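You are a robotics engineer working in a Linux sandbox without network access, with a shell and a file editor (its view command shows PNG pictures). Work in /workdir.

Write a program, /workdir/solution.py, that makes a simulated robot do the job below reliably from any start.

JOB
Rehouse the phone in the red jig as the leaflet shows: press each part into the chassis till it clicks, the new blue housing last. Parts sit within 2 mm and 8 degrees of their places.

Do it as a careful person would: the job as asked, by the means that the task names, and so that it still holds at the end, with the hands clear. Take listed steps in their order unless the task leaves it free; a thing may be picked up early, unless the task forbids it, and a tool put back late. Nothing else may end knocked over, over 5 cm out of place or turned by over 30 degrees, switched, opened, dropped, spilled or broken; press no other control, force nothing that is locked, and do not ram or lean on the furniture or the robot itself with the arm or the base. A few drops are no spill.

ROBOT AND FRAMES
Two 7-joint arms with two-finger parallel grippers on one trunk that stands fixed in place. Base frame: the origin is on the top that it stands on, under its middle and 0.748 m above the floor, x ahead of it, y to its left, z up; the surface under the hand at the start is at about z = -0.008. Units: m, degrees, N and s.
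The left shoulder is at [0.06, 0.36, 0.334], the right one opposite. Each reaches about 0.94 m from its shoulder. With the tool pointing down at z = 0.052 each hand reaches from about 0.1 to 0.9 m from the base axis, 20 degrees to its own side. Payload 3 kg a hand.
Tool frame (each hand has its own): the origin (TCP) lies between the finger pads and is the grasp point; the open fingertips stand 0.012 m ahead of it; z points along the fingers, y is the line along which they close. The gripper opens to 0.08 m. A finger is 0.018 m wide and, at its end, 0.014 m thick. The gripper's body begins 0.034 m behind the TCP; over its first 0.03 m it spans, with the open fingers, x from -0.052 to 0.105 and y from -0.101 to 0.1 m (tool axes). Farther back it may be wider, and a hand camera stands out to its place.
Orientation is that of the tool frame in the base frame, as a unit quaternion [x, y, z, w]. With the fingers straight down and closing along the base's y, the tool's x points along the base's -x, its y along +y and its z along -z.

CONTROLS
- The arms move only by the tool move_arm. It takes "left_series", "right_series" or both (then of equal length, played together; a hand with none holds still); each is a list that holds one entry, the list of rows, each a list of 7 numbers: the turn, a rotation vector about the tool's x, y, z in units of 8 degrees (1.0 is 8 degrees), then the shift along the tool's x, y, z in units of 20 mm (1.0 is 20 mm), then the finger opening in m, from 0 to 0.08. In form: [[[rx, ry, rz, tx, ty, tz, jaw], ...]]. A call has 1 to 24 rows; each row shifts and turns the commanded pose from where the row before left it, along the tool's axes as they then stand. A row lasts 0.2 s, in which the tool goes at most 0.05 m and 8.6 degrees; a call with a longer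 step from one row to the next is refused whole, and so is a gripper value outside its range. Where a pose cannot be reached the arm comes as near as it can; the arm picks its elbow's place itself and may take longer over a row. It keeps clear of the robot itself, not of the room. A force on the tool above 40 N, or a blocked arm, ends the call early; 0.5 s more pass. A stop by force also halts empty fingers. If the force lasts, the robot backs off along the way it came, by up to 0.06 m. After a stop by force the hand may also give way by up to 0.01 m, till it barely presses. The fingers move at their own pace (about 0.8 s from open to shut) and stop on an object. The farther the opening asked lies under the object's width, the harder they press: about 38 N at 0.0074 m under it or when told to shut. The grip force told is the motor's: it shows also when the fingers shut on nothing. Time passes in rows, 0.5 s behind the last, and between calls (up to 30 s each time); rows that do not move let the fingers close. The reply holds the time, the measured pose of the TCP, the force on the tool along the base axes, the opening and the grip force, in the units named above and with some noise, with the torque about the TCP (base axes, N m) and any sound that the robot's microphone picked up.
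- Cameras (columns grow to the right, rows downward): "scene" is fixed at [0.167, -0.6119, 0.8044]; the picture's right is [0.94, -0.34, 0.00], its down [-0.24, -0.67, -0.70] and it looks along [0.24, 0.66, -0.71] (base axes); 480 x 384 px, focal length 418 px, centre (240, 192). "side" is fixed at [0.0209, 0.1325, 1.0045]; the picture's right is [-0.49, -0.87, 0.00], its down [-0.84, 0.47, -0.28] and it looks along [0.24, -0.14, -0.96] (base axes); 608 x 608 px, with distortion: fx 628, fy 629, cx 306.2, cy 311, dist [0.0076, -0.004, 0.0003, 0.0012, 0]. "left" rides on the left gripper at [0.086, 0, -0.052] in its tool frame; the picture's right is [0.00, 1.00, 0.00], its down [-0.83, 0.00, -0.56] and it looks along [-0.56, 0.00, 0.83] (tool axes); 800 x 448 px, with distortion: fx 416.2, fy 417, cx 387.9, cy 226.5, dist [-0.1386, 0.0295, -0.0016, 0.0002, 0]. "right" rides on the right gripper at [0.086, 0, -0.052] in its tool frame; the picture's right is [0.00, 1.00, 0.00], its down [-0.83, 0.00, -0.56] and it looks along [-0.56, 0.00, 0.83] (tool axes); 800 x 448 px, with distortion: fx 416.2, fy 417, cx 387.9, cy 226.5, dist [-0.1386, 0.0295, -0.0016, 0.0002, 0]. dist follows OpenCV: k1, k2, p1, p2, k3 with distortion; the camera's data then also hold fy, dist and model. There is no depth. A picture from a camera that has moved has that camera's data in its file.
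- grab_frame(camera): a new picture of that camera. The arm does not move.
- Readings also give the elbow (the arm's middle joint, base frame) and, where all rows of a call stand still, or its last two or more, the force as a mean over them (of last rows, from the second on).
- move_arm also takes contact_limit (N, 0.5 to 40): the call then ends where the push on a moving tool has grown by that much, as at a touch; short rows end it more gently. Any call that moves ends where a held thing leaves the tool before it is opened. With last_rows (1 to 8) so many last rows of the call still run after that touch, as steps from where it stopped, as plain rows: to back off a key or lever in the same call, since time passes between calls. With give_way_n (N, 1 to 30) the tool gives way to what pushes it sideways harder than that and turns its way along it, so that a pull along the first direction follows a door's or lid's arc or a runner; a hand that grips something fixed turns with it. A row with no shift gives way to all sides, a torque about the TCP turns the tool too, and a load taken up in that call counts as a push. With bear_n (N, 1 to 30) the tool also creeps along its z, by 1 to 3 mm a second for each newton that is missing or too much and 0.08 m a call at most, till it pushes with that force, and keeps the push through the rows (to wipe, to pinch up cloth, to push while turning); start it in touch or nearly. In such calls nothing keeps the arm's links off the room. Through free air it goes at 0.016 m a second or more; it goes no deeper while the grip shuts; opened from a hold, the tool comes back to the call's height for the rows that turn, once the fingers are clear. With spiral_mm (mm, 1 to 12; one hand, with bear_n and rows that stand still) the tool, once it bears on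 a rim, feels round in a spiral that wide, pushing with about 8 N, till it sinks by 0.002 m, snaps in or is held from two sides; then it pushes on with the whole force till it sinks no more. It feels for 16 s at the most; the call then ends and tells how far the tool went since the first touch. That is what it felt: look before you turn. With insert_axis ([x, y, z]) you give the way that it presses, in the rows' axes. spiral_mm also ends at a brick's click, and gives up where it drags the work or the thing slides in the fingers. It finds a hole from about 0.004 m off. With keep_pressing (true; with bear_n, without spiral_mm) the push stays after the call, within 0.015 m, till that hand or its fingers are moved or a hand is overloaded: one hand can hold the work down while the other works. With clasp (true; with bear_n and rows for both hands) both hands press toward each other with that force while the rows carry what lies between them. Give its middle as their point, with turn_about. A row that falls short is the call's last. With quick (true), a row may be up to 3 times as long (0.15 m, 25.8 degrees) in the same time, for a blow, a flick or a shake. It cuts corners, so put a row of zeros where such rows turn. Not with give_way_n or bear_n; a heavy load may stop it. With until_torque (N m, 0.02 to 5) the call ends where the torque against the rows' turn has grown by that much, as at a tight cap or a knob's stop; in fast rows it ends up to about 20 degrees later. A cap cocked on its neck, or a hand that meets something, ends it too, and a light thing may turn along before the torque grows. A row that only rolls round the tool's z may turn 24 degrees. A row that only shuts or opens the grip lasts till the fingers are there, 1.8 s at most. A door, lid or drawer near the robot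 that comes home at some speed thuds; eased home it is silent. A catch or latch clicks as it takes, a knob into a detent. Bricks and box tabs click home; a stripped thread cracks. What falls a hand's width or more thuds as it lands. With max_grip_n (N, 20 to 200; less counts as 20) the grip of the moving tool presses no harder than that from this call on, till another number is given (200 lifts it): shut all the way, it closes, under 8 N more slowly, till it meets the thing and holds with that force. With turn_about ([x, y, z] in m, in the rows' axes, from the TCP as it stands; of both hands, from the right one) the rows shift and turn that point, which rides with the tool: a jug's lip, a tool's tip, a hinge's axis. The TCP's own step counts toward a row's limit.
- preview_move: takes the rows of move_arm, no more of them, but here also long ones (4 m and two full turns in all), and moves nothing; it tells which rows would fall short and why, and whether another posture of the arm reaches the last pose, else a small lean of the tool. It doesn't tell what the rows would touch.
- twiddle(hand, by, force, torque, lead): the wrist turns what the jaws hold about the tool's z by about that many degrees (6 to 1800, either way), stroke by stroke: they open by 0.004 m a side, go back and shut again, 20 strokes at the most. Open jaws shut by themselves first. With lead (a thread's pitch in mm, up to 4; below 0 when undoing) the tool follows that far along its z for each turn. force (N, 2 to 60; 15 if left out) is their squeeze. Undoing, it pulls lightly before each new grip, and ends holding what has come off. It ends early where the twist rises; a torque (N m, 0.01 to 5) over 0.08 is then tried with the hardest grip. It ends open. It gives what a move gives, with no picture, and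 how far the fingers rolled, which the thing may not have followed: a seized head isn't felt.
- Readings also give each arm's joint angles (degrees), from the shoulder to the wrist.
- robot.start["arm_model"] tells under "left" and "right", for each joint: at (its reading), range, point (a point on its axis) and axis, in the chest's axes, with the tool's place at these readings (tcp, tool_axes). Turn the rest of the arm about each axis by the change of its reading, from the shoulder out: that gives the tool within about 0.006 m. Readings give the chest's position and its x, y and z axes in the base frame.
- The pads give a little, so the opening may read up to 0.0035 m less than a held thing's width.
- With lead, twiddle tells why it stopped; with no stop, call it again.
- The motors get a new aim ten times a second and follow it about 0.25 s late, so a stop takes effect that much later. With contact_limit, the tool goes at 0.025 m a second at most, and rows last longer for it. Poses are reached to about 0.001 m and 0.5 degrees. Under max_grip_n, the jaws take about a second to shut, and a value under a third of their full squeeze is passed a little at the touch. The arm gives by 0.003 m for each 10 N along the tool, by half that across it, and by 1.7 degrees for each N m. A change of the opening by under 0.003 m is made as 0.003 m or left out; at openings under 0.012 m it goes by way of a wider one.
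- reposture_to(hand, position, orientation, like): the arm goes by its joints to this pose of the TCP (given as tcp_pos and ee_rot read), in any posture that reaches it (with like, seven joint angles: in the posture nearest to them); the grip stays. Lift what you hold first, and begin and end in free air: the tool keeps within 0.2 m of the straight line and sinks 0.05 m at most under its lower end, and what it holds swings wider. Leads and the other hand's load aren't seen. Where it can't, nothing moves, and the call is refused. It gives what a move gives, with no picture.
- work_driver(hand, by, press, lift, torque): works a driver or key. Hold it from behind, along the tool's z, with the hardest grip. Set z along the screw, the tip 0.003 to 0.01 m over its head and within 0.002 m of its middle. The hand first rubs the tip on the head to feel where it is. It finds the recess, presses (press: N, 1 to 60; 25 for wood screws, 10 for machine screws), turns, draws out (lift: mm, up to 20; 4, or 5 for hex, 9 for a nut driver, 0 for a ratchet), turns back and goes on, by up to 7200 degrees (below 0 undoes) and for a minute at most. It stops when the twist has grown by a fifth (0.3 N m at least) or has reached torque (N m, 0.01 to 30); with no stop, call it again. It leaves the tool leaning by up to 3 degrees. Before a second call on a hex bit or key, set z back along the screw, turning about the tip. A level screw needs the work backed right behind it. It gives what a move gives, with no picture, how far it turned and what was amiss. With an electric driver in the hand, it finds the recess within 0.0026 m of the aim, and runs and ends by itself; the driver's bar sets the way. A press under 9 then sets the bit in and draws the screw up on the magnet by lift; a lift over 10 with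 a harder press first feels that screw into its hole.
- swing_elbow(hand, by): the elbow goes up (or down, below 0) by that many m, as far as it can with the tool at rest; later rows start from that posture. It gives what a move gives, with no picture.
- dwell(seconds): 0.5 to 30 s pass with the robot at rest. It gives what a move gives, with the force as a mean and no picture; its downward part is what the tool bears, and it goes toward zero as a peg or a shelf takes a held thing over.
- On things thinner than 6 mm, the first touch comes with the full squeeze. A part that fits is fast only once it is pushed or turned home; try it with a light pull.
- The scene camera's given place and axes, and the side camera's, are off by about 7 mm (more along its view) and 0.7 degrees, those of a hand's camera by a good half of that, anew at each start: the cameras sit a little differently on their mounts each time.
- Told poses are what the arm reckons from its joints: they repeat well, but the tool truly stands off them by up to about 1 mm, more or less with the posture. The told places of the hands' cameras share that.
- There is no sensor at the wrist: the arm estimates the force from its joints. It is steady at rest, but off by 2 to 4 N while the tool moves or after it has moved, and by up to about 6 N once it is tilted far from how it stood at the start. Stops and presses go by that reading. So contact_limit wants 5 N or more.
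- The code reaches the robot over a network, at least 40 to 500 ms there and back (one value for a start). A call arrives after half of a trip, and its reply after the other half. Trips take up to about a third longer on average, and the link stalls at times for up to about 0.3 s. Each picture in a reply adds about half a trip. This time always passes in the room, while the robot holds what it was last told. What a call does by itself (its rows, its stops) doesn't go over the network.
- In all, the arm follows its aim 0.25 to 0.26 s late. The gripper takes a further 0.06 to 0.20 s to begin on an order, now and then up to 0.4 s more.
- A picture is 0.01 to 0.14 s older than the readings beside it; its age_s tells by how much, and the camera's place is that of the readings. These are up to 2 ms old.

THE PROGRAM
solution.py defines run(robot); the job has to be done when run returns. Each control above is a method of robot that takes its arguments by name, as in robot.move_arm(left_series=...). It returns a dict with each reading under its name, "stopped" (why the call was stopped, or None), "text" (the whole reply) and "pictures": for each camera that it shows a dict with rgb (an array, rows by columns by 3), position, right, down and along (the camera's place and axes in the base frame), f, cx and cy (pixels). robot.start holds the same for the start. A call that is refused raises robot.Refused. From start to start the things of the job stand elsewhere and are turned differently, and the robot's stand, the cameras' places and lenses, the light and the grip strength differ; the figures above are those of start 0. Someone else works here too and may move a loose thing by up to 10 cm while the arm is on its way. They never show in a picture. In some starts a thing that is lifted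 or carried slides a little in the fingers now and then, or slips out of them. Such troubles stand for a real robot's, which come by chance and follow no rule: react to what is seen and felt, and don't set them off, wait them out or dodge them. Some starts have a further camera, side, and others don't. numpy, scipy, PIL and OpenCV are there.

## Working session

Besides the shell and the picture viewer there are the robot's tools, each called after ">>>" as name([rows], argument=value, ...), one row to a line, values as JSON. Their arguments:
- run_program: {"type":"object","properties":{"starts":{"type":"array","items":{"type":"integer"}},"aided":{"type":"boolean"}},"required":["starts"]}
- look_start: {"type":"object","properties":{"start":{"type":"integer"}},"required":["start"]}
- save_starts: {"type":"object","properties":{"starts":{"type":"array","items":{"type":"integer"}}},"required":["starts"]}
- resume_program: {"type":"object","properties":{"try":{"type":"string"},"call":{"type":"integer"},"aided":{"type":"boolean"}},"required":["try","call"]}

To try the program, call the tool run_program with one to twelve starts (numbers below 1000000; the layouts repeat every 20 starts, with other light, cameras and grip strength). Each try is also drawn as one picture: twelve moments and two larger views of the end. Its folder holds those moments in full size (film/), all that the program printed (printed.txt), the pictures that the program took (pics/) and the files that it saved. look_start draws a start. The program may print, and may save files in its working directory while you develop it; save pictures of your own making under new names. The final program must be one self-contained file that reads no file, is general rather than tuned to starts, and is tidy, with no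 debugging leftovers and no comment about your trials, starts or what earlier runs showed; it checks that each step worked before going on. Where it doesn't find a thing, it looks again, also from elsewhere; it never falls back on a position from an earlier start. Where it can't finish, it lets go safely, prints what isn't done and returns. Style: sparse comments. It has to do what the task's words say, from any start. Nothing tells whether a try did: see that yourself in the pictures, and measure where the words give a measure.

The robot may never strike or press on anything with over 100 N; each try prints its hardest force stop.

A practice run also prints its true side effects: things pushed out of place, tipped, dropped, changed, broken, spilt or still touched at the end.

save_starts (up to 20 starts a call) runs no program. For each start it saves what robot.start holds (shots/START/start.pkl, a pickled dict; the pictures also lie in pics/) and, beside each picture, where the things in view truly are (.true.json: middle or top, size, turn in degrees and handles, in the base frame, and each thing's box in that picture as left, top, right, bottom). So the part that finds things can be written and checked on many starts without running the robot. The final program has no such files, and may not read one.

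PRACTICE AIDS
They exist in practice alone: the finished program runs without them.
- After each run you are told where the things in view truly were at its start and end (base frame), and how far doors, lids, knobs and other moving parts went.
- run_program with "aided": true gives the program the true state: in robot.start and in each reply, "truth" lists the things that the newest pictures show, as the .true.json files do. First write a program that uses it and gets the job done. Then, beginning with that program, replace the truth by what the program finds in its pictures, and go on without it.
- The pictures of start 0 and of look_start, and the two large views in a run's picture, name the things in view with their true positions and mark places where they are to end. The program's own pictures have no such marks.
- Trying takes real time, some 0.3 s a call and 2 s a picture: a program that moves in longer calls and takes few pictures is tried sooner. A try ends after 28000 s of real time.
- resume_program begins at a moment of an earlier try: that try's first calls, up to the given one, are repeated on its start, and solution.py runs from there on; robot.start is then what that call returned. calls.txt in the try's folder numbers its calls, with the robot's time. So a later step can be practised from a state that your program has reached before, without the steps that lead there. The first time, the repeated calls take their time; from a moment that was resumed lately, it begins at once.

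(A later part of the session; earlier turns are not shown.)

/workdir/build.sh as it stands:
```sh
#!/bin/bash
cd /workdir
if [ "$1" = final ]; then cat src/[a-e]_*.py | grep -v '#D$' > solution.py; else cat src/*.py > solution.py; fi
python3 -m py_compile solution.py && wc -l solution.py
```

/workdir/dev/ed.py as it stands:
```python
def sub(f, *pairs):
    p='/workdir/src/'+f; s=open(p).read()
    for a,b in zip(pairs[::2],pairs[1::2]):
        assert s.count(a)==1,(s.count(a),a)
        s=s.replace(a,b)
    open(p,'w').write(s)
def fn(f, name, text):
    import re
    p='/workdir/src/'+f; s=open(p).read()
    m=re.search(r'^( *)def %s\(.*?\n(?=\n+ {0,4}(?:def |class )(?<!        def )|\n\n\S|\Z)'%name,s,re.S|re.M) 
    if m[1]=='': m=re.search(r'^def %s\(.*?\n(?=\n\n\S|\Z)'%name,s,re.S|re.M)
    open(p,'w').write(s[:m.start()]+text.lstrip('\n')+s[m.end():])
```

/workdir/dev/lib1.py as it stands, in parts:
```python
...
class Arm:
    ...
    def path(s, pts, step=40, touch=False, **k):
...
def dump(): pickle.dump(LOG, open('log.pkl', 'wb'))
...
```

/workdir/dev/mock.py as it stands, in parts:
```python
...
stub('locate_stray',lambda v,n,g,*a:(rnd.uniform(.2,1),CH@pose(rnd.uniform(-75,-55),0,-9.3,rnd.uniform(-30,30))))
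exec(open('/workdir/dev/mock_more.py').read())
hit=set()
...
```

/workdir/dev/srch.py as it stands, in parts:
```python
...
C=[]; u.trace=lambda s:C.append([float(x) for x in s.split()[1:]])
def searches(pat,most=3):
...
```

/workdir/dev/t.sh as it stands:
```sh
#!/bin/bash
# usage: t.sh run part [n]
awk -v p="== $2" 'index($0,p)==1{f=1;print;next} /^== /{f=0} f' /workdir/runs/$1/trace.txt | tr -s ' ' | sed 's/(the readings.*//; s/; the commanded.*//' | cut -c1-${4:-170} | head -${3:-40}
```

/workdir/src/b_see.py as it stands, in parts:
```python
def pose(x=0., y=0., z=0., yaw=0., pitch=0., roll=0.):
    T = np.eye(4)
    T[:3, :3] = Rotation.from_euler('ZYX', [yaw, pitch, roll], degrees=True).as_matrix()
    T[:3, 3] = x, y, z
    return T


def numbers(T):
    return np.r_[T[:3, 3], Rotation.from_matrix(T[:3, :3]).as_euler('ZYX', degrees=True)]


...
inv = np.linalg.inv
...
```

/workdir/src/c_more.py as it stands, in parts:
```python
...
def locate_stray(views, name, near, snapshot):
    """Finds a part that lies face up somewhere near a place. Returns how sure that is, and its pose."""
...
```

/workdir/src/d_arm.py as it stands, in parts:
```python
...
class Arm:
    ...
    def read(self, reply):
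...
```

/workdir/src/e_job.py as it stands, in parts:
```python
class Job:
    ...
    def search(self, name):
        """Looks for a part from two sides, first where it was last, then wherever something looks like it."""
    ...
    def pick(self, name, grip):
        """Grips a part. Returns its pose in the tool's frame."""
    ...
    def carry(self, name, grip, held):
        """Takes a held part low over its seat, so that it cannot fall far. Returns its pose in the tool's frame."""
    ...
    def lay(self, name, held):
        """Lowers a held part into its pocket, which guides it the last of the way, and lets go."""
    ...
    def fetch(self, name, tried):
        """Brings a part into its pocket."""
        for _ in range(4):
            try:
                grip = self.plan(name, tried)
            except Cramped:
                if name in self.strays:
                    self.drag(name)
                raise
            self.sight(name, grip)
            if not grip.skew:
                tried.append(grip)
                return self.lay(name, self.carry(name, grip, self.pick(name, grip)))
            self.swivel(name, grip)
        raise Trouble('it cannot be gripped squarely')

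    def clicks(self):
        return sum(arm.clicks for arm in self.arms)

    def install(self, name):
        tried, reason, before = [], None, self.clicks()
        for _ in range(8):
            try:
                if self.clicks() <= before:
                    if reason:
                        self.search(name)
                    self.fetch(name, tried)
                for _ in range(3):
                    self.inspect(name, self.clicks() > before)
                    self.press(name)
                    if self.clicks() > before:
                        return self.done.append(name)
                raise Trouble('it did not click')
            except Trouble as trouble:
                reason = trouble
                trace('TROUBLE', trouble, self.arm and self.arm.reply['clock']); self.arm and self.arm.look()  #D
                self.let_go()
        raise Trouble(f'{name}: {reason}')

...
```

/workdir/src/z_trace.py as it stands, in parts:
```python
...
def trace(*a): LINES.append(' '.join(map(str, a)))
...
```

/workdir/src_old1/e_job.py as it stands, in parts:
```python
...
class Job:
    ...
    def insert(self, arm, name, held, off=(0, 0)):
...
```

```bash
cd /workdir/dev && cat > /tmp/e3.py <<'EOF'
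import sys; sys.path.insert(0,'/workdir/dev')
from ed import *
sub('e_job.py',
'''                    self.fetch(name, tried)
''','''                    self.fetch(name, tried)
                    before = min(before, self.clicks())
''',
'''                        return self.done.append(name)
''','''                        self.done.append(name)
                        return
''',
'''                return self.lay(name, self.carry(name, grip, self.pick(name, grip)))
''','''                self.lay(name, self.carry(name, grip, self.pick(name, grip)))
                return
''')
EOF
python3 /tmp/e3.py; cd ..; ./build.sh; time python3 dev/mock.py 4 2>&1 | tail -20 | cut -c1-200
```

```text
1109 solution.py
not run: patches 10 origin = pose(300, 0, z)
not run: relief 1 a, b = b, a
not run: way_out 1 raise Cramped('it is hemmed in')
not run: trace_view 1 LOG.append(dict(tag=sys._getframe(2).f_code.co_name, name=sys._getfram
not run: trace_end 2 for l in LOG: l['pic'] = dict(l['pic'], rgb=cv2.imencode('.jpg', l['pi
not run: trace_why 2 why = 'B' if 'body' in m[2] else 'O' if 'other arm' in m[2] else 'j' +
not run: edges 1 return points, np.zeros((0, 2)), np.zeros((0, 2)), np.zeros(0)
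not run: move 3 free = self.play(rest=1)
not run: raise_elbow 2 with suppress(self.robot.Refused):
not run: settle 3 bias += .4 * np.clip(miss, -1, 1)
not run: reaches 1 return False
not run: calibrate 1 raise Trouble('the chassis is not to be seen')
not run: find_chassis 2 self.chassis = find_jig(View(self.robot.grab_frame(camera=name)['pictu
not run: survey 1 raise Trouble('the mats are not to be seen')
not run: search 1 raise Lost(f'the {name} is nowhere to be seen face up')
not run: sight 1 raise Trouble('it is not where it was')
not run: swivel 5 held = self.pick(name, grip)
not run: carry 4 if arm.gap > grip.width - 4:
not run: press 1 break
not run: fetch 2 self.swivel(name, grip)
real	0m25.401s
user	0m25.384s
sys	0m0.220s
```

>>> run_program(starts=[104,73,74,79,67,60,61,62,63,65])

```text
start 104: the program ran to its end; ended at 597 s after 528 calls; force stops 0; side effects: none; picture: runs/037_start104/film.png
truly, at the start (base frame, m): blue logic board middle [0.212, -0.148, 0.012], turned -101.0 degrees; green socket board middle [0.065, 0.215, 0.012], turned -101.0 degrees; square camera middle [0.178, 0.215, 0.013], turned -103.0 degrees; gold earpiece middle [0.167, 0.166, 0.012], turned -105.0 degrees; white headphone jack middle [0.156, 0.117, 0.012], turned -100.0 degrees; long loudspeaker middle [0.113, 0.178, 0.012], turned -104.0 degrees; orange link strip middle [0.074, 0.132, 0.012], turned -106.0 degrees; black board shield middle [0.153, -0.14, 0.012], turned -96.0 degrees; small phone battery middle [0.084, -0.13, 0.013], turned -98.0 degrees; new blue housing middle [0.132, -0.232, 0.014], turned -100.0 degrees; phone leaflet middle [0.509, -0.019, 0.129], turned -86.0 degrees; blue charging board middle [0.317, 0.323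, 0.039], turned -92.0 degrees; silver torch lens middle [0.259, 0.327, 0.014], turned -92.0 degrees; white sleeve middle [0.355, 0.457, 0.027], turned -92.0 degrees; peg holder middle [0.249, 0.327, 0.005], turned -92.0 degrees; blue port bung middle [0.219, 0.306, 0.014], turned -92.0 degrees
truly, at the end (base frame, m): blue logic board middle [0.252, 0.017, 0.011], turned -92.0 degrees; green socket board middle [0.169, 0.02, 0.011], turned -92.0 degrees; square camera middle [0.274, 0.033, 0.013], turned -93.0 degrees; gold earpiece middle [0.273, 0.016, 0.012], turned -92.0 degrees; white headphone jack middle [0.272, -0.001, 0.012], turned -92.0 degrees; long loudspeaker middle [0.182, 0.019, 0.012], turned -92.0 degrees; orange link strip middle [0.206, -0.003, 0.011], turned -92.0 degrees; black board shield middle [0.252, 0.017, 0.013], turned -92.0 degrees; small phone battery middle [0.213, 0.024, 0.012], turned -92.0 degrees; new blue housing middle [0.222, 0.018, 0.014], turned -92.0 degrees; blue charging board middle [0.317, 0.323, 0.039], turned -92.0 degrees; white sleeve middle [0.355, 0.457, 0.027], turned -92.0 degrees; power bank leaflet middle [0.53, 0.622, 0.129], turned -92.0 degrees; black top panel middle [0.265, 0.461, 0.001], turned -92.0 degrees; silver torch lens middle [0.259, 0.327, 0.014], turned -92.0 degrees; blue port bung middle [0.22, 0.352, 0.014], turned -92.0 degrees
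The phone is rehoused.

start 73: the program ran to its end; ended at 591 s after 470 calls; force stops 1, the hardest at 53 N; side effects: none; picture: runs/037_start73/film.png
truly, at the start (base frame, m): blue logic board middle [0.259, -0.123, 0.014], turned -93.0 degrees; green socket board middle [0.136, 0.206, 0.014], turned -77.0 degrees; square camera middle [0.24, 0.252, 0.015], turned -79.0 degrees; gold earpiece middle [0.249, 0.202, 0.014], turned -81.0 degrees; white headphone jack middle [0.259, 0.153, 0.014], turned -76.0 degrees; round vibration motor middle [0.186, 0.241, 0.014], turned -78.0 degrees; long loudspeaker middle [0.195, 0.192, 0.014], turned -80.0 degrees; orange link strip middle [0.178, 0.134, 0.014], turned -82.0 degrees; black board shield middle [0.199, -0.123, 0.014], turned -88.0 degrees; small phone battery middle [0.13, -0.123, 0.014], turned -90.0 degrees; new blue housing middle [0.191, -0.217, 0.016], turned -92.0 degrees; blue charging board middle [0.371, 0.345, 0.041], turned -92.0 degrees; white sleeve middle [0.407, 0.48, 0.029], turned -92.0 degrees; power bank leaflet middle [0.58, 0.646, 0.131], turned -92.0 degrees; silver torch lens middle [0.313, 0.348, 0.016], turned -92.0 degrees; phone leaflet middle [0.549, 0.041, 0.131], turned -85.0 degrees
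truly, at the end (base frame, m): blue logic board middle [0.309, 0.038, 0.013], turned -92.0 degrees; green socket board middle [0.226, 0.04, 0.013], turned -92.0 degrees; square camera middle [0.33, 0.054, 0.015], turned -91.0 degrees; gold earpiece middle [0.33, 0.037, 0.013], turned -92.0 degrees; white headphone jack middle [0.329, 0.02, 0.014], turned -92.0 degrees; round vibration motor middle [0.24, 0.061, 0.013], turned -89.0 degrees; long loudspeaker middle [0.239, 0.04, 0.014], turned -91.0 degrees; orange link strip middle [0.263, 0.018, 0.013], turned -92.0 degrees; black board shield middle [0.309, 0.038, 0.015], turned -92.0 degrees; small phone battery middle [0.27, 0.045, 0.014], turned -92.0 degrees; new blue housing middle [0.279, 0.039, 0.015], turned -92.0 degrees; white sleeve middle [0.407, 0.48, 0.029], turned -92.0 degrees; blue charging board middle [0.371, 0.345, 0.041], turned -92.0 degrees; black top panel middle [0.317, 0.482, 0.003], turned -92.0 degrees; silver torch lens middle [0.313, 0.348, 0.016], turned -92.0 degrees; blue port bung middle [0.274, 0.372, 0.016], turned -92.0 degrees
The phone is rehoused.

start 74: the program ran to its end; ended at 1848 s after 3175 calls; force stops 3, the hardest at 40 N; side effects: none; picture: runs/037_start74/film.png
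truly, at the start (base frame, m): blue logic board middle [0.265, -0.194, 0.01], turned -128.0 degrees; green socket board middle [0.183, 0.176, 0.011], turned -98.0 degrees; square camera middle [0.295, 0.182, 0.012], turned -100.0 degrees; gold earpiece middle [0.287, 0.133, 0.011], turned -102.0 degrees; white headphone jack middle [0.278, 0.083, 0.011], turned -97.0 degrees; round vibration motor middle [0.241, 0.191, 0.01], turned -99.0 degrees; long loudspeaker middle [0.233, 0.142, 0.011], turned -101.0 degrees; orange link strip middle [0.196, 0.094, 0.01], turned -103.0 degrees; black board shield middle [0.216, -0.159, 0.011], turned -123.0 degrees; small phone battery middle [0.159, -0.12, 0.011], turned -125.0 degrees; new blue housing middle [0.155, -0.232, 0.013], turned -127.0 degrees; phone leaflet middle [0.506, -0.034, 0.128], turned -108.0 degrees; blue charging board middle [0.384, 0.275, 0.038], turned -96.0 degrees; white sleeve middle [0.43, 0.407, 0.025], turned -96.0 degrees; power bank leaflet middle [0.617, 0.559, 0.128], turned -96.0 degrees; silver torch lens middle [0.327, 0.283, 0.013], turned -96.0 degrees
truly, at the end (base frame, m): blue logic board middle [0.298, -0.026, 0.01], turned -96.0 degrees; green socket board middle [0.216, -0.017, 0.01], turned -97.0 degrees; square camera middle [0.32, -0.011, 0.012], turned -96.0 degrees; gold earpiece middle [0.319, -0.028, 0.01], turned -96.0 degrees; white headphone jack middle [0.317, -0.045, 0.011], turned -96.0 degrees; round vibration motor middle [0.23, 0.002, 0.01], turned -97.0 degrees; long loudspeaker middle [0.228, -0.019, 0.01], turned -96.0 degrees; orange link strip middle [0.251, -0.042, 0.01], turned -96.0 degrees; black board shield middle [0.298, -0.026, 0.011],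 turned -96.0 degrees; small phone battery middle [0.259, -0.016, 0.011], turned -96.0 degrees; new blue housing middle [0.153, -0.24, 0.013], turned -125.0 degrees; white sleeve middle [0.43, 0.407, 0.025], turned -96.0 degrees; blue charging board middle [0.384, 0.275, 0.038], turned -96.0 degrees; black top panel middle [0.341, 0.416, 0.0], turned -96.0 degrees; power bank base middle [0.359, 0.586, 0.022], turned -96.0 degrees; power bank leaflet middle [0.617, 0.559, 0.128], turned -96.0 degrees
Stopped (housing: there is no room to grip it). Not in place: housing

start 79: the program ran to its end; ended at 542 s after 408 calls; force stops 5, the hardest at 95 N; side effects: none; picture: runs/037_start79/film.png
truly, at the start (base frame, m): blue logic board middle [0.301, -0.561, 0.007], turned -106.0 degrees; green socket board middle [0.164, -0.221, 0.007], turned -88.0 degrees; square camera middle [0.274, -0.196, 0.009], turned -90.0 degrees; gold earpiece middle [0.274, -0.246, 0.008], turned -92.0 degrees; white headphone jack middle [0.274, -0.296, 0.008], turned -87.0 degrees; long loudspeaker middle [0.219, -0.246, 0.008], turned -91.0 degrees; orange link strip middle [0.192, -0.3, 0.007], turned -93.0 degrees; black board shield middle [0.243, -0.548, 0.008], turned -101.0 degrees; small phone battery middle [0.176, -0.532, 0.008], turned -103.0 degrees; new blue housing middle [0.214, -0.637, 0.01], turned -105.0 degrees; phone leaflet middle [0.533, -0.522, 0.125], turned -83.0 degrees; stripped phone chassis middle [0.306, -0.401, 0.005], turned -86.0 degrees; power bank leaflet middle [0.543, 0.234, 0.125], turned -86.0 degrees; blue charging board middle [0.366, -0.087, 0.035], turned -86.0 degrees; white sleeve middle [0.387, 0.05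, 0.022], turned -86.0 degrees; large parts mat middle [0.224, -0.593, 0.003], turned -103.0 degrees
truly, at the end (base frame, m): blue logic board middle [0.337, -0.399, 0.007], turned -86.0 degrees; green socket board middle [0.254, -0.405, 0.007], turned -86.0 degrees; square camera middle [0.356, -0.381, 0.008], turned -85.0 degrees; gold earpiece middle [0.357, -0.398, 0.007], turned -86.0 degrees; white headphone jack middle [0.359, -0.415, 0.007], turned -84.0 degrees; long loudspeaker middle [0.267, -0.405, 0.007], turned -86.0 degrees; orange link strip middle [0.293, -0.423, 0.007], turned -86.0 degrees; black board shield middle [0.337, -0.399, 0.008], turned -86.0 degrees; small phone battery middle [0.297, -0.396, 0.008], turned -86.0 degrees; new blue housing middle [0.307, -0.401, 0.009], turned -86.0 degrees; green cell middle [0.338, 0.346, 0.033], turned -117.0 degrees; green cell middle [0.335, 0.395, 0.033], turned 55.0 degrees; green cell middle [0.289, 0.342, 0.033], turned -164.0 degrees; green cell middle [0.286, 0.391, 0.033], turned 8.0 degrees; power bank leaflet middle [0.543, 0.234, 0.125], turned -86.0 degrees; green cell middle [0.241, 0.338, 0.033], turned 149.0 degrees
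The phone is rehoused.

start 67: the program ran to its end; ended at 669 s after 435 calls; force stops 2, the hardest at 42 N; side effects: none; picture: runs/037_start67/film.png
truly, at the start (base frame, m): blue logic board middle [0.335, -0.144, 0.011], turned -120.0 degrees; green socket board middle [0.251, 0.257, 0.011], turned -97.0 degrees; square camera middle [0.363, 0.265, 0.013], turned -99.0 degrees; gold earpiece middle [0.356, 0.216, 0.012], turned -101.0 degrees; white headphone jack middle [0.348, 0.167, 0.012], turned -96.0 degrees; round vibration motor middle [0.309, 0.274, 0.011], turned -98.0 degrees; long loudspeaker middle [0.301, 0.224, 0.012], turned -100.0 degrees; orange link strip middle [0.266, 0.175, 0.011], turned -102.0 degrees; black board shield middle [0.281, -0.117, 0.012], turned -115.0 degrees; small phone battery middle [0.219, -0.086, 0.012], turned -117.0 degrees; new blue housing middle [0.232, -0.197, 0.013], turned -119.0 degrees; phone leaflet middle [0.571, 0.067, 0.129], turned -93.0 degrees; blue charging board middle [0.418, 0.356, 0.038], turned -96.0 degrees; large parts mat middle [0.252, -0.156, 0.006], turned -117.0 degrees; white sleeve middle [0.465, 0.487, 0.026], turned -96.0 degrees; stripped phone chassis middle [0.301, 0.058, 0.009], turned -96.0 degrees
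truly, at the end (base frame, m): blue logic board middle [0.332, 0.055, 0.011], turned -96.0 degrees; green socket board middle [0.249, 0.064, 0.011], turned -96.0 degrees; square camera middle [0.354, 0.069, 0.012], turned -96.0 degrees; gold earpiece middle [0.352, 0.052, 0.011], turned -95.0 degrees; white headphone jack middle [0.35, 0.035, 0.011], turned -96.0 degrees; round vibration motor middle [0.264, 0.083, 0.011], turned -95.0 degrees; long loudspeaker middle [0.261, 0.062, 0.011], turned -96.0 degrees; orange link strip middle [0.284, 0.039, 0.011], turned -96.0 degrees; black board shield middle [0.332, 0.055, 0.012], turned -97.0 degrees; small phone battery middle [0.293, 0.065, 0.012], turned -97.0 degrees; new blue housing middle [0.301, 0.058, 0.013], turned -96.0 degrees; white sleeve middle [0.465, 0.487, 0.026], turned -96.0 degrees; blue charging board middle [0.418, 0.356, 0.038], turned -96.0 degrees; black top panel middle [0.375, 0.497, 0.001], turned -96.0 degrees; blue port bung middle [0.323, 0.391, 0.014], turned -96.0 degrees; orange cell spacer middle [0.29, 0.506, 0.003], turned -96.0 degrees
The phone is rehoused.

start 60: the program ran to its end; ended at 544 s after 450 calls; force stops 1, the hardest at 40 N; side effects: none; picture: runs/037_start60/film.png
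truly, at the start (base frame, m): blue logic board middle [0.3, -0.16, 0.01], turned -104.0 degrees; green socket board middle [0.242, 0.191, 0.011], turned -85.0 degrees; square camera middle [0.351, 0.222, 0.012], turned -87.0 degrees; gold earpiece middle [0.353, 0.172, 0.011], turned -89.0 degrees; white headphone jack middle [0.356, 0.122, 0.011], turned -84.0 degrees; round vibration motor middle [0.296, 0.219, 0.01], turned -86.0 degrees; long loudspeaker middle [0.299, 0.169, 0.011], turned -88.0 degrees; orange link strip middle [0.273, 0.113, 0.01], turned -90.0 degrees; black board shield middle [0.241, -0.149, 0.011], turned -99.0 degrees; small phone battery middle [0.174, -0.136, 0.011], turned -101.0 degrees; new blue housing middle [0.216, -0.24, 0.013], turned -103.0 degrees; phone leaflet middle [0.529, 0.156, 0.128], turned -80.0 degrees; blue charging board middle [0.339, 0.316, 0.038], turned -84.0 degrees; large parts mat middle [0.225, -0.195, 0.006], turned -101.0 degrees; stripped phone chassis middle [0.287, 0.001, 0.008], turned -84.0 degrees; white sleeve middle [0.357, 0.455, 0.025], turned -84.0 degrees
truly, at the end (base frame, m): blue logic board middle [0.317, 0.004, 0.01], turned -84.0 degrees; green socket board middle [0.234, -0.004, 0.01], turned -84.0 degrees; square camera middle [0.335, 0.023, 0.012], turned -84.0 degrees; gold earpiece middle [0.337, 0.006, 0.01], turned -84.0 degrees; white headphone jack middle [0.339, -0.01, 0.011], turned -84.0 degrees; round vibration motor middle [0.244, 0.018, 0.01], turned -83.0 degrees; long loudspeaker middle [0.247, -0.003, 0.01], turned -84.0 degrees; orange link strip middle [0.274, -0.021, 0.01], turned -84.0 degrees; black board shield middle [0.317, 0.004, 0.011], turned -84.0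 degrees; small phone battery middle [0.277, 0.006, 0.011], turned -84.0 degrees; new blue housing middle [0.286, 0.001, 0.012], turned -84.0 degrees; white sleeve middle [0.357, 0.455, 0.025], turned -84.0 degrees; blue charging board middle [0.339, 0.316, 0.038], turned -84.0 degrees; power bank leaflet middle [0.508, 0.641, 0.128], turned -84.0 degrees; black top panel middle [0.267, 0.446, 0.0], turned -84.0 degrees; silver torch lens middle [0.281, 0.312, 0.013], turned -84.0 degrees
The phone is rehoused.

start 61: the program ran to its end; ended at 634 s after 545 calls; force stops 6, the hardest at 40 N; side effects: none; picture: runs/037_start61/film.png
truly, at the start (base frame, m): blue logic board middle [0.287, -0.114, 0.005], turned -66.0 degrees; green socket board middle [0.304, 0.208, 0.005], turned -99.0 degrees; square camera middle [0.417, 0.211, 0.007], turned -101.0 degrees; gold earpiece middle [0.407, 0.162, 0.006], turned -103.0 degrees; white headphone jack middle [0.397, 0.113, 0.006], turned -98.0 degrees; round vibration motor middle [0.363, 0.222, 0.005], turned -100.0 degrees; long loudspeaker middle [0.353, 0.172, 0.006], turned -102.0 degrees; orange link strip middle [0.315, 0.125, 0.005], turned -104.0 degrees; black board shield middle [0.233, -0.141, 0.006], turned -61.0 degrees; small phone battery middle [0.172, -0.171, 0.006], turned -63.0 degrees; new blue housing middle [0.268, -0.228, 0.007], turned -65.0 degrees; phone leaflet middle [0.592, 0.02, 0.123], turned -86.0 degrees; blue charging board middle [0.349, 0.328, 0.032], turned -85.0 degrees; small parts mat middle [0.353, 0.172, -0.003], turned -101.0 degrees; silver torch lens middle [0.291, 0.324, 0.008], turned -85.0 degrees; white sleeve middle [0.369, 0.466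, 0.02], turned -85.0 degrees
truly, at the end (base frame, m): blue logic board middle [0.325, 0.016, 0.005], turned -85.0 degrees; green socket board middle [0.242, 0.008, 0.005], turned -85.0 degrees; square camera middle [0.344, 0.035, 0.006], turned -85.0 degrees; gold earpiece middle [0.346, 0.018, 0.005], turned -85.0 degrees; white headphone jack middle [0.347, 0.001, 0.005], turned -85.0 degrees; round vibration motor middle [0.253, 0.03, 0.005], turned -47.0 degrees; long loudspeaker middle [0.255, 0.009, 0.005], turned -84.0 degrees; orange link strip middle [0.282, -0.009, 0.005], turned -85.0 degrees; black board shield middle [0.325, 0.016, 0.006], turned -84.0 degrees; small phone battery middle [0.285, 0.018, 0.006], turned -85.0 degrees; new blue housing middle [0.295, 0.013, 0.007], turned -85.0 degrees; white sleeve middle [0.369, 0.466, 0.02], turned -85.0 degrees; blue charging board middle [0.349, 0.328, 0.032], turned -85.0 degrees; black top panel middle [0.279, 0.458, -0.005], turned -85.0 degrees; silver torch lens middle [0.291, 0.324, 0.008], turned -85.0 degrees; blue port bung middle [0.25, 0.343, 0.008], turned -85.0 degrees
The phone is rehoused.

start 62: the program ran to its end; ended at 547 s after 478 calls; force stops 3, the hardest at 40 N; side effects: none; picture: runs/037_start62/film.png
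truly, at the start (base frame, m): blue logic board middle [0.306, -0.059, 0.005], turned -80.0 degrees; green socket board middle [0.167, 0.231, 0.005], turned -90.0 degrees; square camera middle [0.277, 0.252, 0.007], turned -92.0 degrees; gold earpiece middle [0.276, 0.202, 0.006], turned -94.0 degrees; white headphone jack middle [0.274, 0.152, 0.006], turned -89.0 degrees; round vibration motor middle [0.222, 0.254, 0.005], turned -91.0 degrees; long loudspeaker middle [0.221, 0.204, 0.006], turned -93.0 degrees; orange link strip middle [0.191, 0.151, 0.005], turned -95.0 degrees; black board shield middle [0.248, -0.073, 0.006], turned -75.0 degrees; small phone battery middle [0.18, -0.089, 0.006], turned -77.0 degrees; new blue housing middle [0.262, -0.166, 0.008], turned -79.0 degrees; blue charging board middle [0.352, 0.367, 0.033], turned -88.0 degrees; phone leaflet middle [0.537, 0.08, 0.123], turned -71.0 degrees; white sleeve middle [0.379, 0.504, 0.02], turned -88.0 degrees; silver torch lens middle [0.294, 0.367, 0.008], turned -88.0 degrees; power bank leaflet middle [0.542, 0.681, 0.123], turned -88.0 degrees
truly, at the end (base frame, m): blue logic board middle [0.31, 0.057, 0.005], turned -88.0 degrees; green socket board middle [0.227, 0.055, 0.005], turned -88.0 degrees; square camera middle [0.33, 0.075, 0.006], turned -87.0 degrees; gold earpiece middle [0.33, 0.058, 0.005], turned -88.0 degrees; white headphone jack middle [0.331, 0.041, 0.005], turned -88.0 degrees; long loudspeaker middle [0.239, 0.055, 0.005], turned -88.0 degrees; orange link strip middle [0.265, 0.035, 0.005], turned -88.0 degrees; black board shield middle [0.31, 0.057, 0.006], turned -88.0 degrees; small phone battery middle [0.27, 0.062, 0.006], turned -88.0 degrees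; new blue housing middle [0.279, 0.056, 0.007], turned -88.0 degrees; white sleeve middle [0.379, 0.504, 0.02], turned -88.0 degrees; blue charging board middle [0.352, 0.367, 0.033], turned -88.0 degrees; black top panel middle [0.289, 0.501, -0.005], turned -88.0 degrees; silver torch lens middle [0.294, 0.367, 0.008], turned -88.0 degrees; blue port bung middle [0.253, 0.389, 0.008], turned -88.0 degrees; power bank leaflet middle [0.542, 0.681, 0.123], turned -88.0 degrees
The phone is rehoused.

start 63: the program ran to its end; ended at 465 s after 415 calls; force stops 1, the hardest at 40 N; side effects: none; picture: runs/037_start63/film.png
truly, at the start (base frame, m): blue logic board middle [0.311, -0.123, 0.013], turned -63.0 degrees; green socket board middle [0.18, 0.178, 0.013], turned -96.0 degrees; square camera middle [0.292, 0.187, 0.014], turned -98.0 degrees; gold earpiece middle [0.285, 0.138, 0.013], turned -100.0 degrees; white headphone jack middle [0.278, 0.088, 0.013], turned -95.0 degrees; round vibration motor middle [0.238, 0.195, 0.013], turned -97.0 degrees; long loudspeaker middle [0.231, 0.146, 0.013], turned -99.0 degrees; orange link strip middle [0.195, 0.096, 0.013], turned -101.0 degrees; black board shield middle [0.259, -0.152, 0.013], turned -58.0 degrees; small phone battery middle [0.199, -0.186, 0.013], turned -60.0 degrees; new blue housing middle [0.299, -0.238, 0.015], turned -62.0 degrees; phone leaflet middle [0.561, -0.005, 0.13], turned -81.0 degrees; blue charging board middle [0.356, 0.302, 0.04], turned -89.0 degrees; silver torch lens middle [0.298, 0.302, 0.015], turned -89.0 degrees; peg holder middle [0.288, 0.302, 0.006], turned -89.0 degrees; white sleeve middle [0.386, 0.438, 0.028], turned -89.0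 degrees
truly, at the end (base frame, m): blue logic board middle [0.309, -0.008, 0.012], turned -89.0 degrees; green socket board middle [0.226, -0.009, 0.012], turned -89.0 degrees; square camera middle [0.33, 0.01, 0.014], turned -89.0 degrees; gold earpiece middle [0.33, -0.007, 0.012], turned -89.0 degrees; white headphone jack middle [0.33, -0.024, 0.013], turned -89.0 degrees; long loudspeaker middle [0.239, -0.009, 0.013], turned -89.0 degrees; orange link strip middle [0.264, -0.03, 0.012], turned -89.0 degrees; black board shield middle [0.309, -0.008, 0.014], turned -89.0 degrees; small phone battery middle [0.27, -0.003, 0.013], turned -89.0 degrees; new blue housing middle [0.279, -0.008, 0.014], turned -89.0 degrees; white sleeve middle [0.386, 0.438, 0.028], turned -89.0 degrees; blue charging board middle [0.356, 0.302, 0.04], turned -89.0 degrees; power bank leaflet middle [0.551, 0.612, 0.13], turned -89.0 degrees; black top panel middle [0.296, 0.436, 0.002], turned -89.0 degrees; silver torch lens middle [0.298, 0.302, 0.015], turned -89.0 degrees; power bank base middle [0.292, 0.607, 0.025], turned -89.0 degrees
The phone is rehoused.

start 65: the program ran to its end; ended at 483 s after 430 calls; force stops 4, the hardest at 40 N; side effects: none; picture: runs/037_start65/film.png
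truly, at the start (base frame, m): blue logic board middle [0.357, -0.108, 0.006], turned -97.0 degrees; green socket board middle [0.188, 0.199, 0.006], turned -96.0 degrees; square camera middle [0.3, 0.208, 0.008], turned -98.0 degrees; gold earpiece middle [0.293, 0.158, 0.006], turned -100.0 degrees; white headphone jack middle [0.286, 0.109, 0.007], turned -95.0 degrees; round vibration motor middle [0.246, 0.216, 0.006], turned -97.0 degrees; long loudspeaker middle [0.239, 0.166, 0.007], turned -99.0 degrees; orange link strip middle [0.203, 0.117, 0.006], turned -101.0 degrees; black board shield middle [0.297, -0.103, 0.006], turned -92.0 degrees; small phone battery middle [0.228, -0.099, 0.007], turned -94.0 degrees; new blue housing middle [0.282, -0.197, 0.008], turned -96.0 degrees; phone leaflet middle [0.529, -0.004, 0.124], turned -93.0 degrees; blue charging board middle [0.378, 0.32, 0.033], turned -94.0 degrees; large parts mat middle [0.285, -0.151, 0.001], turned -94.0 degrees; silver torch lens middle [0.32, 0.326, 0.009], turned -94.0 degrees; blue port bung middle [0.279, 0.306, 0.009], turned -94.0 degrees
truly, at the end (base frame, m): blue logic board middle [0.302, 0.016, 0.006], turned -94.0 degrees; green socket board middle [0.219, 0.023, 0.006], turned -95.0 degrees; square camera middle [0.323, 0.031, 0.007], turned -94.0 degrees; gold earpiece middle [0.322, 0.015, 0.006], turned -94.0 degrees; white headphone jack middle [0.321, -0.002, 0.006], turned -95.0 degrees; round vibration motor middle [0.233, 0.042, 0.006], turned -95.0 degrees; long loudspeaker middle [0.231, 0.021, 0.006], turned -94.0 degrees; orange link strip middle [0.255, -0.001, 0.006], turned -94.0 degrees; black board shield middle [0.302, 0.016, 0.007], turned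 -94.0 degrees; small phone battery middle [0.263, 0.025, 0.006], turned -95.0 degrees; new blue housing middle [0.271, 0.018, 0.008], turned -95.0 degrees; blue charging board middle [0.378, 0.32, 0.033], turned -94.0 degrees; blue port bung middle [0.282, 0.352, 0.009], turned -94.0 degrees; silver torch lens middle [0.32, 0.326, 0.009], turned -94.0 degrees; orange cell spacer middle [0.245, 0.466, -0.003], turned -94.0 degrees; peg holder middle [0.31, 0.326, -0.001], turned -94.0 degrees
The phone is rehoused.
```

```bash
cd /workdir && grep -n -B7 -A3 "force" runs/037_start79/trace.txt | cut -c1-260 | head -90
```

```text
18-   settle 0 [-0.22  0.1   1.19 -0.24 -0.11  0.2 ]
19-  grip gap 7.7 [-1.4  1.4  5.5] [-0.11  0.43 -1.66]
20-  held [-0.62 -0.23 -0.11 -0.17] 0.69
21-   settle 2 [-0.18 -0.28 -0.32 -0.16  0.09  0.6 ]
22-  down [-0.52 -0.2   2.76 -0.2   0.24  0.08] [0.  1.1 0.2]
23-  chassis [ 0.15 -0.09  0.06  0.01] 0.97
24-  inspect [ 0.18  0.23  0.   -0.17] 0.82
25:   >> 81.4 ['heard: snap', 'stopped in row 5 (right hand): the force on the tool passed its limit at 40 N (the readings are from after the stop); the commanded pose is now the measured one'] [ 1.5  0.6 -0.7]
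26-  press 1.7/-0.7 1
27-== logic board 84.0
28-  choose right 0 pitch 12 [-6.  -6.8  3.8] 2.6 crowd 0.0 0.0 after 0 []
--
32-   settle 5 [ 0.11 -0.06  0.46  0.15  0.07 -0.08]
33-  grip gap 20.0 [0.8 1.4 5.6] [ 0.09  0.02 -0.42]
34-  held [-0.03 -0.15 -0.15 -0.04] 0.84
35-   settle 1 [ 0.03  0.11 -0.25 -0.15 -0.01  0.2 ]
36-  down [ 0.24  0.25  2.53 -0.19  0.17 -0.01] [ 0.7  0.1 -0.5]
37-  chassis [ 0.21  0.19  0.03 -0.04] 0.91
38-  inspect [ 0.09  0.26  0.   -0.08] 0.96
39:   >> 127.6 ['heard: snap', 'stopped in row 2 (right hand): the force on the tool passed its limit at 75 N (the readings are from after the stop); the commanded pose is now the measured one'] [0.4 1.6 5.2]
40-  press 1.5/0.6 1.0/13.5 0.4/5.2 1
41-== earpiece 130.6
42-  choose right 0 pitch 24 [-0.  -6.4  4.4] 3.8 crowd 0.0 0.0 after 0 []
--
89-   settle 1 [ 0.2   0.36 -0.19 -0.04 -0.11 -0.1 ]
90-  grip gap 8.0 [ 1.1  0.2 -1.9] [-0.5   0.46  0.23]
91-  held [-0.19 -0.54 -0.22 -0.  ] 0.48
92-   settle 0 [-0.03 -0.13  0.12 -0.3   0.09 -0.23]
93-  down [ 0.4   0.32  2.42 -0.14 -0.25  0.1 ] [0.7 0.9 3.1]
94-  chassis [-0.19  0.21  0.   -0.2 ] 0.98
95-  inspect [-0.08  0.04 -0.    0.  ] 1.0
96:   >> 304.2 ['heard: snap', 'stopped in row 2 (right hand): the force on the tool passed its limit at 95 N (the readings are from after the stop); the commanded pose is now the measured one'] [ 2.2  1.4 -2.2]
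97-  press 1.2/8.1 0.9/13.9 0.8/19.0 0.5/-2.2 1
98-== loudspeaker 306.9
99-  choose right 0 pitch 36 [-0.  -5.7  6.3] 6.2 crowd 0.0 0.0 after 0 []
--
105-  held [ 0.11 -0.2  -0.07  0.08] 0.97
106-   settle 1 [ 0.44  0.31 -0.2   0.23  0.1  -0.02]
107-  down [ 0.28  0.61  2.69 -0.41  0.16 -0.04] [1.1 1.5 1.8]
108-  chassis [-0.15  0.01  0.02 -0.  ] 0.95
109-  inspect [-0.11 -0.1  -0.   -0.19] 0.95
110-   >> 346.5 ['heard: snap'] [-1.5  1.3 11.1]
111-  press 0.9/11.1 0.7/15.0 1
112:   >> 348.8 ['stopped in row 2 (right hand): the force on the tool passed its limit at 46 N (the readings are from after the stop); the commanded pose is now the measured one'] [0.2 1.6 3.4]
113-== link strip 350.3
114-  choose right 0 pitch 36 [-0.  15.9  5.6] 8.7 crowd 0.0 0.0 after 0 []
115-  chassis [-0.26 -0.13 -0.03 -0.05] 0.99
--
120-  held [-0.01  0.19  0.03  0.28] 0.74
121-   settle 4 [-0.1  -0.4   0.07 -0.02 -0.05  0.  ]
122-  down [-0.1   0.03  2.72 -0.01 -0.01 -0.05] [-0.7  2.4  3.2]
123-  chassis [0.95 0.09 0.06 0.01] 0.84
124-  inspect [ 0.31 -0.1  -0.    0.36] 0.92
125-   >> 390.3 ['heard: snap'] [-1.1  1.8 11.7]
126-  press 1.4/9.5 0.5/11.7 0.4/17.8 1
127:   >> 392.7 ['stopped in row 3 (right hand): the force on the tool passed its limit at 40 N (the readings are from after the stop); the commanded pose is now the measured one'] [1.1 2.5 0.3]
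128-== battery 394.3
129-  choose right 0 pitch 36 [-0.  -5.7  7.1] 6.0 crowd 0.0 0.0 after 0 []
130-  chassis [-0.03  0.5   0.04 -0.01] 0.97
```

```bash
cd /workdir && dev/t.sh 037_start74 housing 40 330; grep -h -A25 "== housing" runs/034_start54/trace.txt | cut -c1-200
```

```text
== housing 501.9
 noreach 57 l0/0/0=hlgeB:37 l0/-10/5=hlgeB:37 l0/-18/3=hlgeB:34 l0/12/41=hlgeB:28 l0/12/-4=hlgeB:38 l0/0/45=hlgeB:36 l0/24/43=lgeB:75 l0/36/1=hlgeB:28 l180/0/0=thlgeB:0 l0/-10/50=hlgeB:40 l0/24/-2=hlgeB:39 l-180/0/0=hlgeB:37 l0/-18/48=hlgeB:44 l180/12/4=thlgeB:0 l0/36/46=lgB:36 l-180/12/4=hlgeB:37 l180/24/2=thlgeB:0 l180/-10/-5=
TROUBLE there is no room to grip it 503.8
 late (array([ 0.12, 0.11, -0.33]), array([ 1. , -0.01, -1.3 ])) [-0.5 1.9 -1.8]
 RESYNC (array([ 0.23, -0.01, -0.33]), array([ 1. , -0.01, -1.4 ])) [-0.6 1.9 -1.8]
 choose left 22 pitch 24 [ 2.4 39.1 -0.2] 11.9 crowd 0.0 0.0 after 46 ['l0/0/0=hlgeO:12!']
 cand 0.82 0.77
 search 0.77 [220.24 -89.59 2.65 -30.92 0. 0. ]
 late (array([-0.11, -0.11, -0. ]), array([-1.8, -0.1, -1.2])) [ 0.7 -0.8 -2.2]
 RESYNC (array([-0.23, -0.11, -0. ]), array([-2. , -0.4, -1.2])) [ 0.7 -0.8 -2.2]
 noreach 300 l0/0/0=hlgeB:40 l0/0/-22=hlgeB:38 l0/-10/5=hlgeB:39 l0/0/-45=hlgeB:35 l0/-10/-18=hlgeB:34 l0/0/0=hlgeB:39 l0/-18/3=hlgeB:37 l0/0/-22=hlgeB:37 l0/-10/-40=hlgeB:28 l0/12/-27=hlgeB:42 l0/0/22=hlgeB:41 l0/-18/-20=hlgeB:29 l0/-18/25=hlgeB:43 l0/12/-49=hlgeB:41 l0/12/41=hlgeB:30 l0/-10/5=hlgeB:38 l0/-10/27=hlgeB:42 l0/0/-
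 drag [8. 0. 0.] 117
 choose left -60 pitch 0 [-6. 0. 8.4] 4.1 crowd 0.0 0.0 after 35 ['l-15/0/0=hlgeO:12!']
 late (array([-0.22, 0.13, 0.13]), array([ 2.01, -0.02, 0. ])) [-0.2 1. -1.1]
 RESYNC (array([-0.22, 0.13, 0.13]), array([1.92, 0.09, 0. ])) [-0.2 1.1 -1. ]
 chassis [-0.19 0.01 0.05 -0.01] 0.94
 view 0.68 [ 0.35 -0.18 0. -0.04] 0.98
 sight [ 154.93 -231.25 8.95 -127.11] 0.95 z over jig 3.74
 dragged [ 0.4 -0.1 -1.2] [-0.97 -0.11 0.25]
TROUBLE there is no room to grip it 626.4
 choose left 22 pitch 36 [ 2.1 39.7 -1.9] 13.4 crowd 0.0 0.0 after 42 ['l0/0/0=hlgeO:18!']
 cand 0.74 0.56
 cand 0.74 0.56
 cand 0.44 0.15
 cand 0.33 0.03
 cand 0.08 0.07
 cand 0.29 -0.00
 search 0.56 [221.13 -90.12 2.73 -30.86 0. 0. ]
 suspect (-190, -65) 0.21 [178.99 144.91 8.92 -11.18]
 suspect (-190, 25) 0.21 [278.39 127.92 8.92 -11.18]
 suspect (0, -65) 0.16 [237.35 87.04 8.92 -99.02]
 suspect (0, 25) 0.16 [240.35 88.06 8.92 -99.02]
 suspect (190, -65) 0.74 [ 154.77 -232.26 8.92 -127.35]
 suspect (190, 25) 0.49 [ 154.53 -233.93 8.92 -124.52]
 choose left 0 pitch 0 [ 0. 45. 3.] 1.5 crowd 0.0 0.0 after 0 []
 cand 0.92 0.45
 cand 0.92 0.44
 cand 0.07 0.17
 cand 0.06 0.13
 cand 0.41 0.16
== housing 568.0
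  choose left 22 pitch 24 y 44 11.7 crowd 0.0 0.0 after 43 ['l0/-10/5=hlgeB:41']
  chassis [ 0.03  0.42 -0.03  0.04] [0.92]
  view 0.44 [ 1.8   0.65 -0.    0.74] [0.83]
  sight [ 155.28 -232.09    4.08 -127.17] 0.7055837563451777 z over jig 3.89
   settle 1 [-0.33  0.46 -0.23  0.34 -0.09 -0.14]
  grip gap 59.7 [ 1.   0.4 -1. ] [0.81 0.26 0.34]
  held [14.86 -3.74 -0.5  15.72] 0.57
  choose left 0 pitch 24 y 43 4.1 crowd 0.0 0.0 after 5 ['l0/0/45=lgB:75']
  late (array([ 0.25,  0.33, -0.24]), array([1.65, 0.32, 0.7 ])) [-0.4  0.5 -1.8]
  RESYNC (array([ 0.25,  0.33, -0.24]), array([1.65, 0.32, 0.7 ])) [-0.2  0.4 -1.9]
  chassis [-0.14  0.07 -0.04 -0.01] [0.93]
  view 0.24 [ 0.88 -3.45 -0.    0.05] [0.82]
  sight [ 151.95 -231.76    3.9  -105.27] 0.7925531914893617 z over jig 3.75
   settle 1 [ 0.47 -0.17 -0.13  0.17 -0.02  0.24]
  grip gap 57.5 [ 1.5 -0.1  0.6] [-0.58  0.02  0.3 ]
  held [-0.18  0.57  0.04  0.15] 0.83
   settle 2 [ 0.12  0.28  0.01  0.12 -0.19  0.18]
  down [ 0.27 -0.21  2.59  0.02  0.33 -0.2 ] [ 0.7  0.6 -3.1]
  chassis [-1.84  0.66  0.    0.03] [0.09]
  inspect [ 0.27 -0.53  0.    0.08] [0.89]
   >> 660.8 ['heard: snap'] [-2.9  7.6 21.3]
  press 1.6/4.8 1.5/8.1 1.3/13.6 1.1/18.4 -0.1/21.3 -0.1/25.2 1
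  chassis [ 0.16 -0.06  0.   -0.05] [1.]
  inspect [0.09 0.14 0.   0.12] [0.84]
```

```bash
cd /workdir && cat dev/stat.py | head -30; cat > dev/forces.py <<'EOF'
import sys,glob,re
for pat in sys.argv[1:]:
  for f in sorted(glob.glob(f'/workdir/runs/{pat}*/trace.txt')):
    out=[]
    for b in open(f).read().split('\n== ')[1:]:
        ls=b.split('\n')
        for i,l in enumerate(ls):
            m=re.search(r'row (\d+) \((\w)\w+ hand\): the force on the tool passed its limit at (\d+)',l)
            if m:
                prev=[x for x in ls[:i] if not x.startswith('   >>')][-1].split()[0]
                nxt=ls[i+1] if i+1<len(ls) else ''
                n=len(nxt.split())-2 if nxt.startswith('  press') else 0
                out.append('%s:%s%s%s=%s'%(ls[0][:4],'UP' if prev=='press' else 'p%d'%n if n else prev,'s' if 'snap' in l else '',m[2],m[3]))
    print(f.split('/')[-2],*out)
EOF
python3 dev/forces.py 032 034 036 037
```

```text
import sys,glob,re,collections,numpy as np
np.set_printoptions(precision=2,suppress=True,linewidth=200)
D=collections.defaultdict(lambda:collections.defaultdict(list))
for f in sorted(sum([glob.glob(f'/workdir/runs/{a}*/trace.txt') for a in sys.argv[1:]],[])):
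    for b in open(f).read().split('\n== ')[1:]:
        ls=b.split('\n'); n=re.sub(r' [\d.]+$','',ls[0])
        for l in ls[1:]:
            w=l.split()
            if w and w[0] in('view','sight','grip','held','down','inspect','chassis','press'): D[n][w[0]].append([float(x) for x in re.findall(r'-?\d+\.?\d*',l)])
if __name__=='__main__':
  for n,d in D.items():
    A={k:np.array(v) for k,v in d.items() if k!='press'}; r=lambda a:'%.2f..%.2f'%(a.min(),a.max())
    print(n[:7],'score',A['view'][:,0].min(),'share',A['view'][:,5].min(),round(A['sight'][:,4].min(),2),'gap',r(A['grip'][:,0]),'held',abs(A['held'][:,:4]).max(0),A['held'][:,4].min(),'insp',abs(A['inspect'][:,[0,1,3]]).max(0),A['inspect'][:,4].min(),'F',max(p[-2] for p in d['press']))
032_start40 logi:UPl=40 earp:p2sl=40 came:p2sl=40 hous:p5sl=40
032_start41 sock:UPr=40 logi:p3sr=40 moto:p3sr=40
032_start42 sock:p3r=40 logi:p3sr=40 batt:p4sl=40
032_start43 sock:p2sr=40 logi:UPr=40 earp:p3r=40 came:gripr=40 loud:p3sr=44
032_start45 logi:p7r=40 earp:p3sr=48 link:p3sr=58
032_start46 sock:p2sr=40 logi:p3sl=40 earp:p2sr=40 jack:UPr=40 moto:p3r=40 loud:p3l=43
032_start48 sock:p2sr=40 earp:p3r=40 came:p5sr=50 loud:p3r=40
032_start49 sock:p2sr=40 logi:p4sr=40 earp:p2sr=40 loud:p3r=40
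034_start50 sock:p2r=40 earp:UPr=40 came:p2sr=40 loud:p2sr=40
034_start51 sock:UPr=40 logi:p3sr=40 earp:p2sr=40 loud:p2r=62 link:p2sr=40
034_start52 logi:p3sr=40 earp:p3r=46 jack:p2r=40 moto:p2r=40 loud:p4r=41
034_start53 sock:p2sr=40 logi:p5l=44 earp:UPr=40 loud:p3r=56
034_start54 logi:UPl=40 earp:p3sr=40 jack:settler=40 came:p5r=40 moto:UPr=40 loud:p2sr=40
034_start55 sock:UPr=40 logi:p3sr=40
034_start56 logi:UPl=40 jack:p5sl=59 loud:p4sr=40
034_start57 logi:p4sr=41
034_start58 sock:p2sr=40 logi:p4sl=40 jack:UPsl=41 moto:p3r=40 loud:p4r=54 batt:p7sl=40
034_start84 came:p1sr=40 moto:p2sr=40 loud:p3sr=47 hous:p5sl=40
036_start42 logi:p4sr=40
036_start45 sock:p1sr=40 moto:UPr=40 loud:p2sr=40 hous:p5sl=40
036_start52 sock:chassisl=40 logi:p3sr=42 earp:p2sr=40 link:p3r=40
036_start57 sock:inspectr=40 sock:inspectr=40 sock:inspectr=40 sock:inspectr=40 sock:inspectr=40 sock:p16r=40 sock:UPr=40 logi:p4sr=52 came:p2r=40 loud:p3sr=40
037_start104
037_start60 logi:UPl=40
037_start61 sock:UPr=40 logi:UPr=40 earp:UPr=40 jack:p9sr=40 came:p2r=40 hous:p5sl=40
037_start62 sock:UPr=40 logi:UPr=40 loud:p3sr=40
037_start63 logi:p3sr=40
037_start65 logi:p4sr=40 came:p2sr=40 moto:p2sr=40 hous:p5sl=40
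037_start67 logi:p4sr=42 moto:p3sr=40
037_start73 logi:p3sl=53
037_start74 sock:p3sr=40 logi:UPl=40 earp:p2sr=40
037_start79 sock:p1sr=40 logi:p3sr=75 moto:p4sr=95 loud:UPr=46 link:UPr=40
```

```bash
cd /workdir/dev && cat > srch2.py <<'EOF'
from srch import *
import pickle
out=[]
for r,n,k,V,g,sn,ch,true in searches(sys.argv[1],int(sys.argv[2])):
    C.clear(); s,T=locate_stray(V,n,g,sn); N=numbers(inv(ch)@T@pose(z=2.3)); tilt=np.degrees(np.arccos(T[2,2]-1e-9))
    ok=np.linalg.norm(N[:3]-true[:3])<4 and abs(tilt-true[4])<7
    out.append((r,n,k,ok,s,list(C),true[4],np.linalg.norm(N[:3]-true[:3])))
pickle.dump(out,open('/tmp/srch_%s.pkl'%sys.argv[1][-2:],'wb'))
EOF
nproc; for s in 42 45 52 57; do (OMP_NUM_THREADS=1 nohup python3 srch2.py 036_start$s 7 > /tmp/srch$s.log 2>&1 &); done
```

```text
2
```

```bash
cd /workdir && ls -t dev | head -50 | tr '\n' ' '; echo; grep -l -i "bear_n\|contact_limit" dev/* src_old*/* 2>/dev/null; ls runs | tr '\n' ' '; grep -n "" runs/037_start79/calls.txt | sed -n '225,245p' | cut -c1-250
```

```text
srch2.py forces.py srch.py dsum.py mock_more.py mock.py drop.py d6.py drops.py stat.py obs.py sum.py ed.py t.sh kin.py exp0.py s1.py tips.py exp.py show.py u.py d1.py f1.py p2.pkl p2.py p1.pkl p1.py c1.pkl c1.py lib1.py layouts.pkl lay.py m4.py m3.py m2.npy m2.py edge.py m1.npy m1.py vis.py lib0.py 
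002_start1 003_start0 004_start0 005_start0 006_start0 007_start0 008_start0 009_start19 009_start4 010_start10 010_start15 010_start3 010_start5 011_start3 012_start3 013_start3 014_start3 015_start3 016_start3 017_start3 018_start3 019_start20 019_start21 020_start20 021_start20 022_start20 023_start20 023_start22 023_start23 023_start24 023_start25 023_start26 024_start24 025_start19 026_start24 027_start27 027_start44 028_start27 029_start34 029_start39 029_start64 030_start34 031_start34 032_start40 032_start41 032_start42 032_start43 032_start45 032_start46 032_start48 032_start49 033_start41 033_start45 033_start48 034_start50 034_start51 034_start52 034_start53 034_start54 034_start55 034_start56 034_start57 034_start58 034_start84 035_start42 035_start45 035_start52 035_start57 036_start42 036_start45 036_start52 036_start57 037_start104 037_start60 037_start61 037_start62 037_start63 037_start65 037_start67 037_start73 037_start74 037_start79 225:225 306.9 s move_arm
226:226 309.0 s move_arm
227:227 309.2 s preview_move
228:228 311.1 s move_arm
229:229 311.4 s grab_frame
230:230 313.3 s move_arm
231:231 315.5 s move_arm
232:232 315.7 s grab_frame
233:233 317.7 s move_arm
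234:234 317.9 s grab_frame
235:235 319.5 s move_arm
236:236 320.4 s move_arm
237:237 322.0 s move_arm
238:238 322.9 s move_arm
239:239 323.9 s move_arm
240:240 324.9 s move_arm
241:241 326.0 s move_arm
242:242 327.3 s move_arm
243:243 328.3 s move_arm
244:244 329.9 s move_arm
245:245 333.1 s move_arm
```

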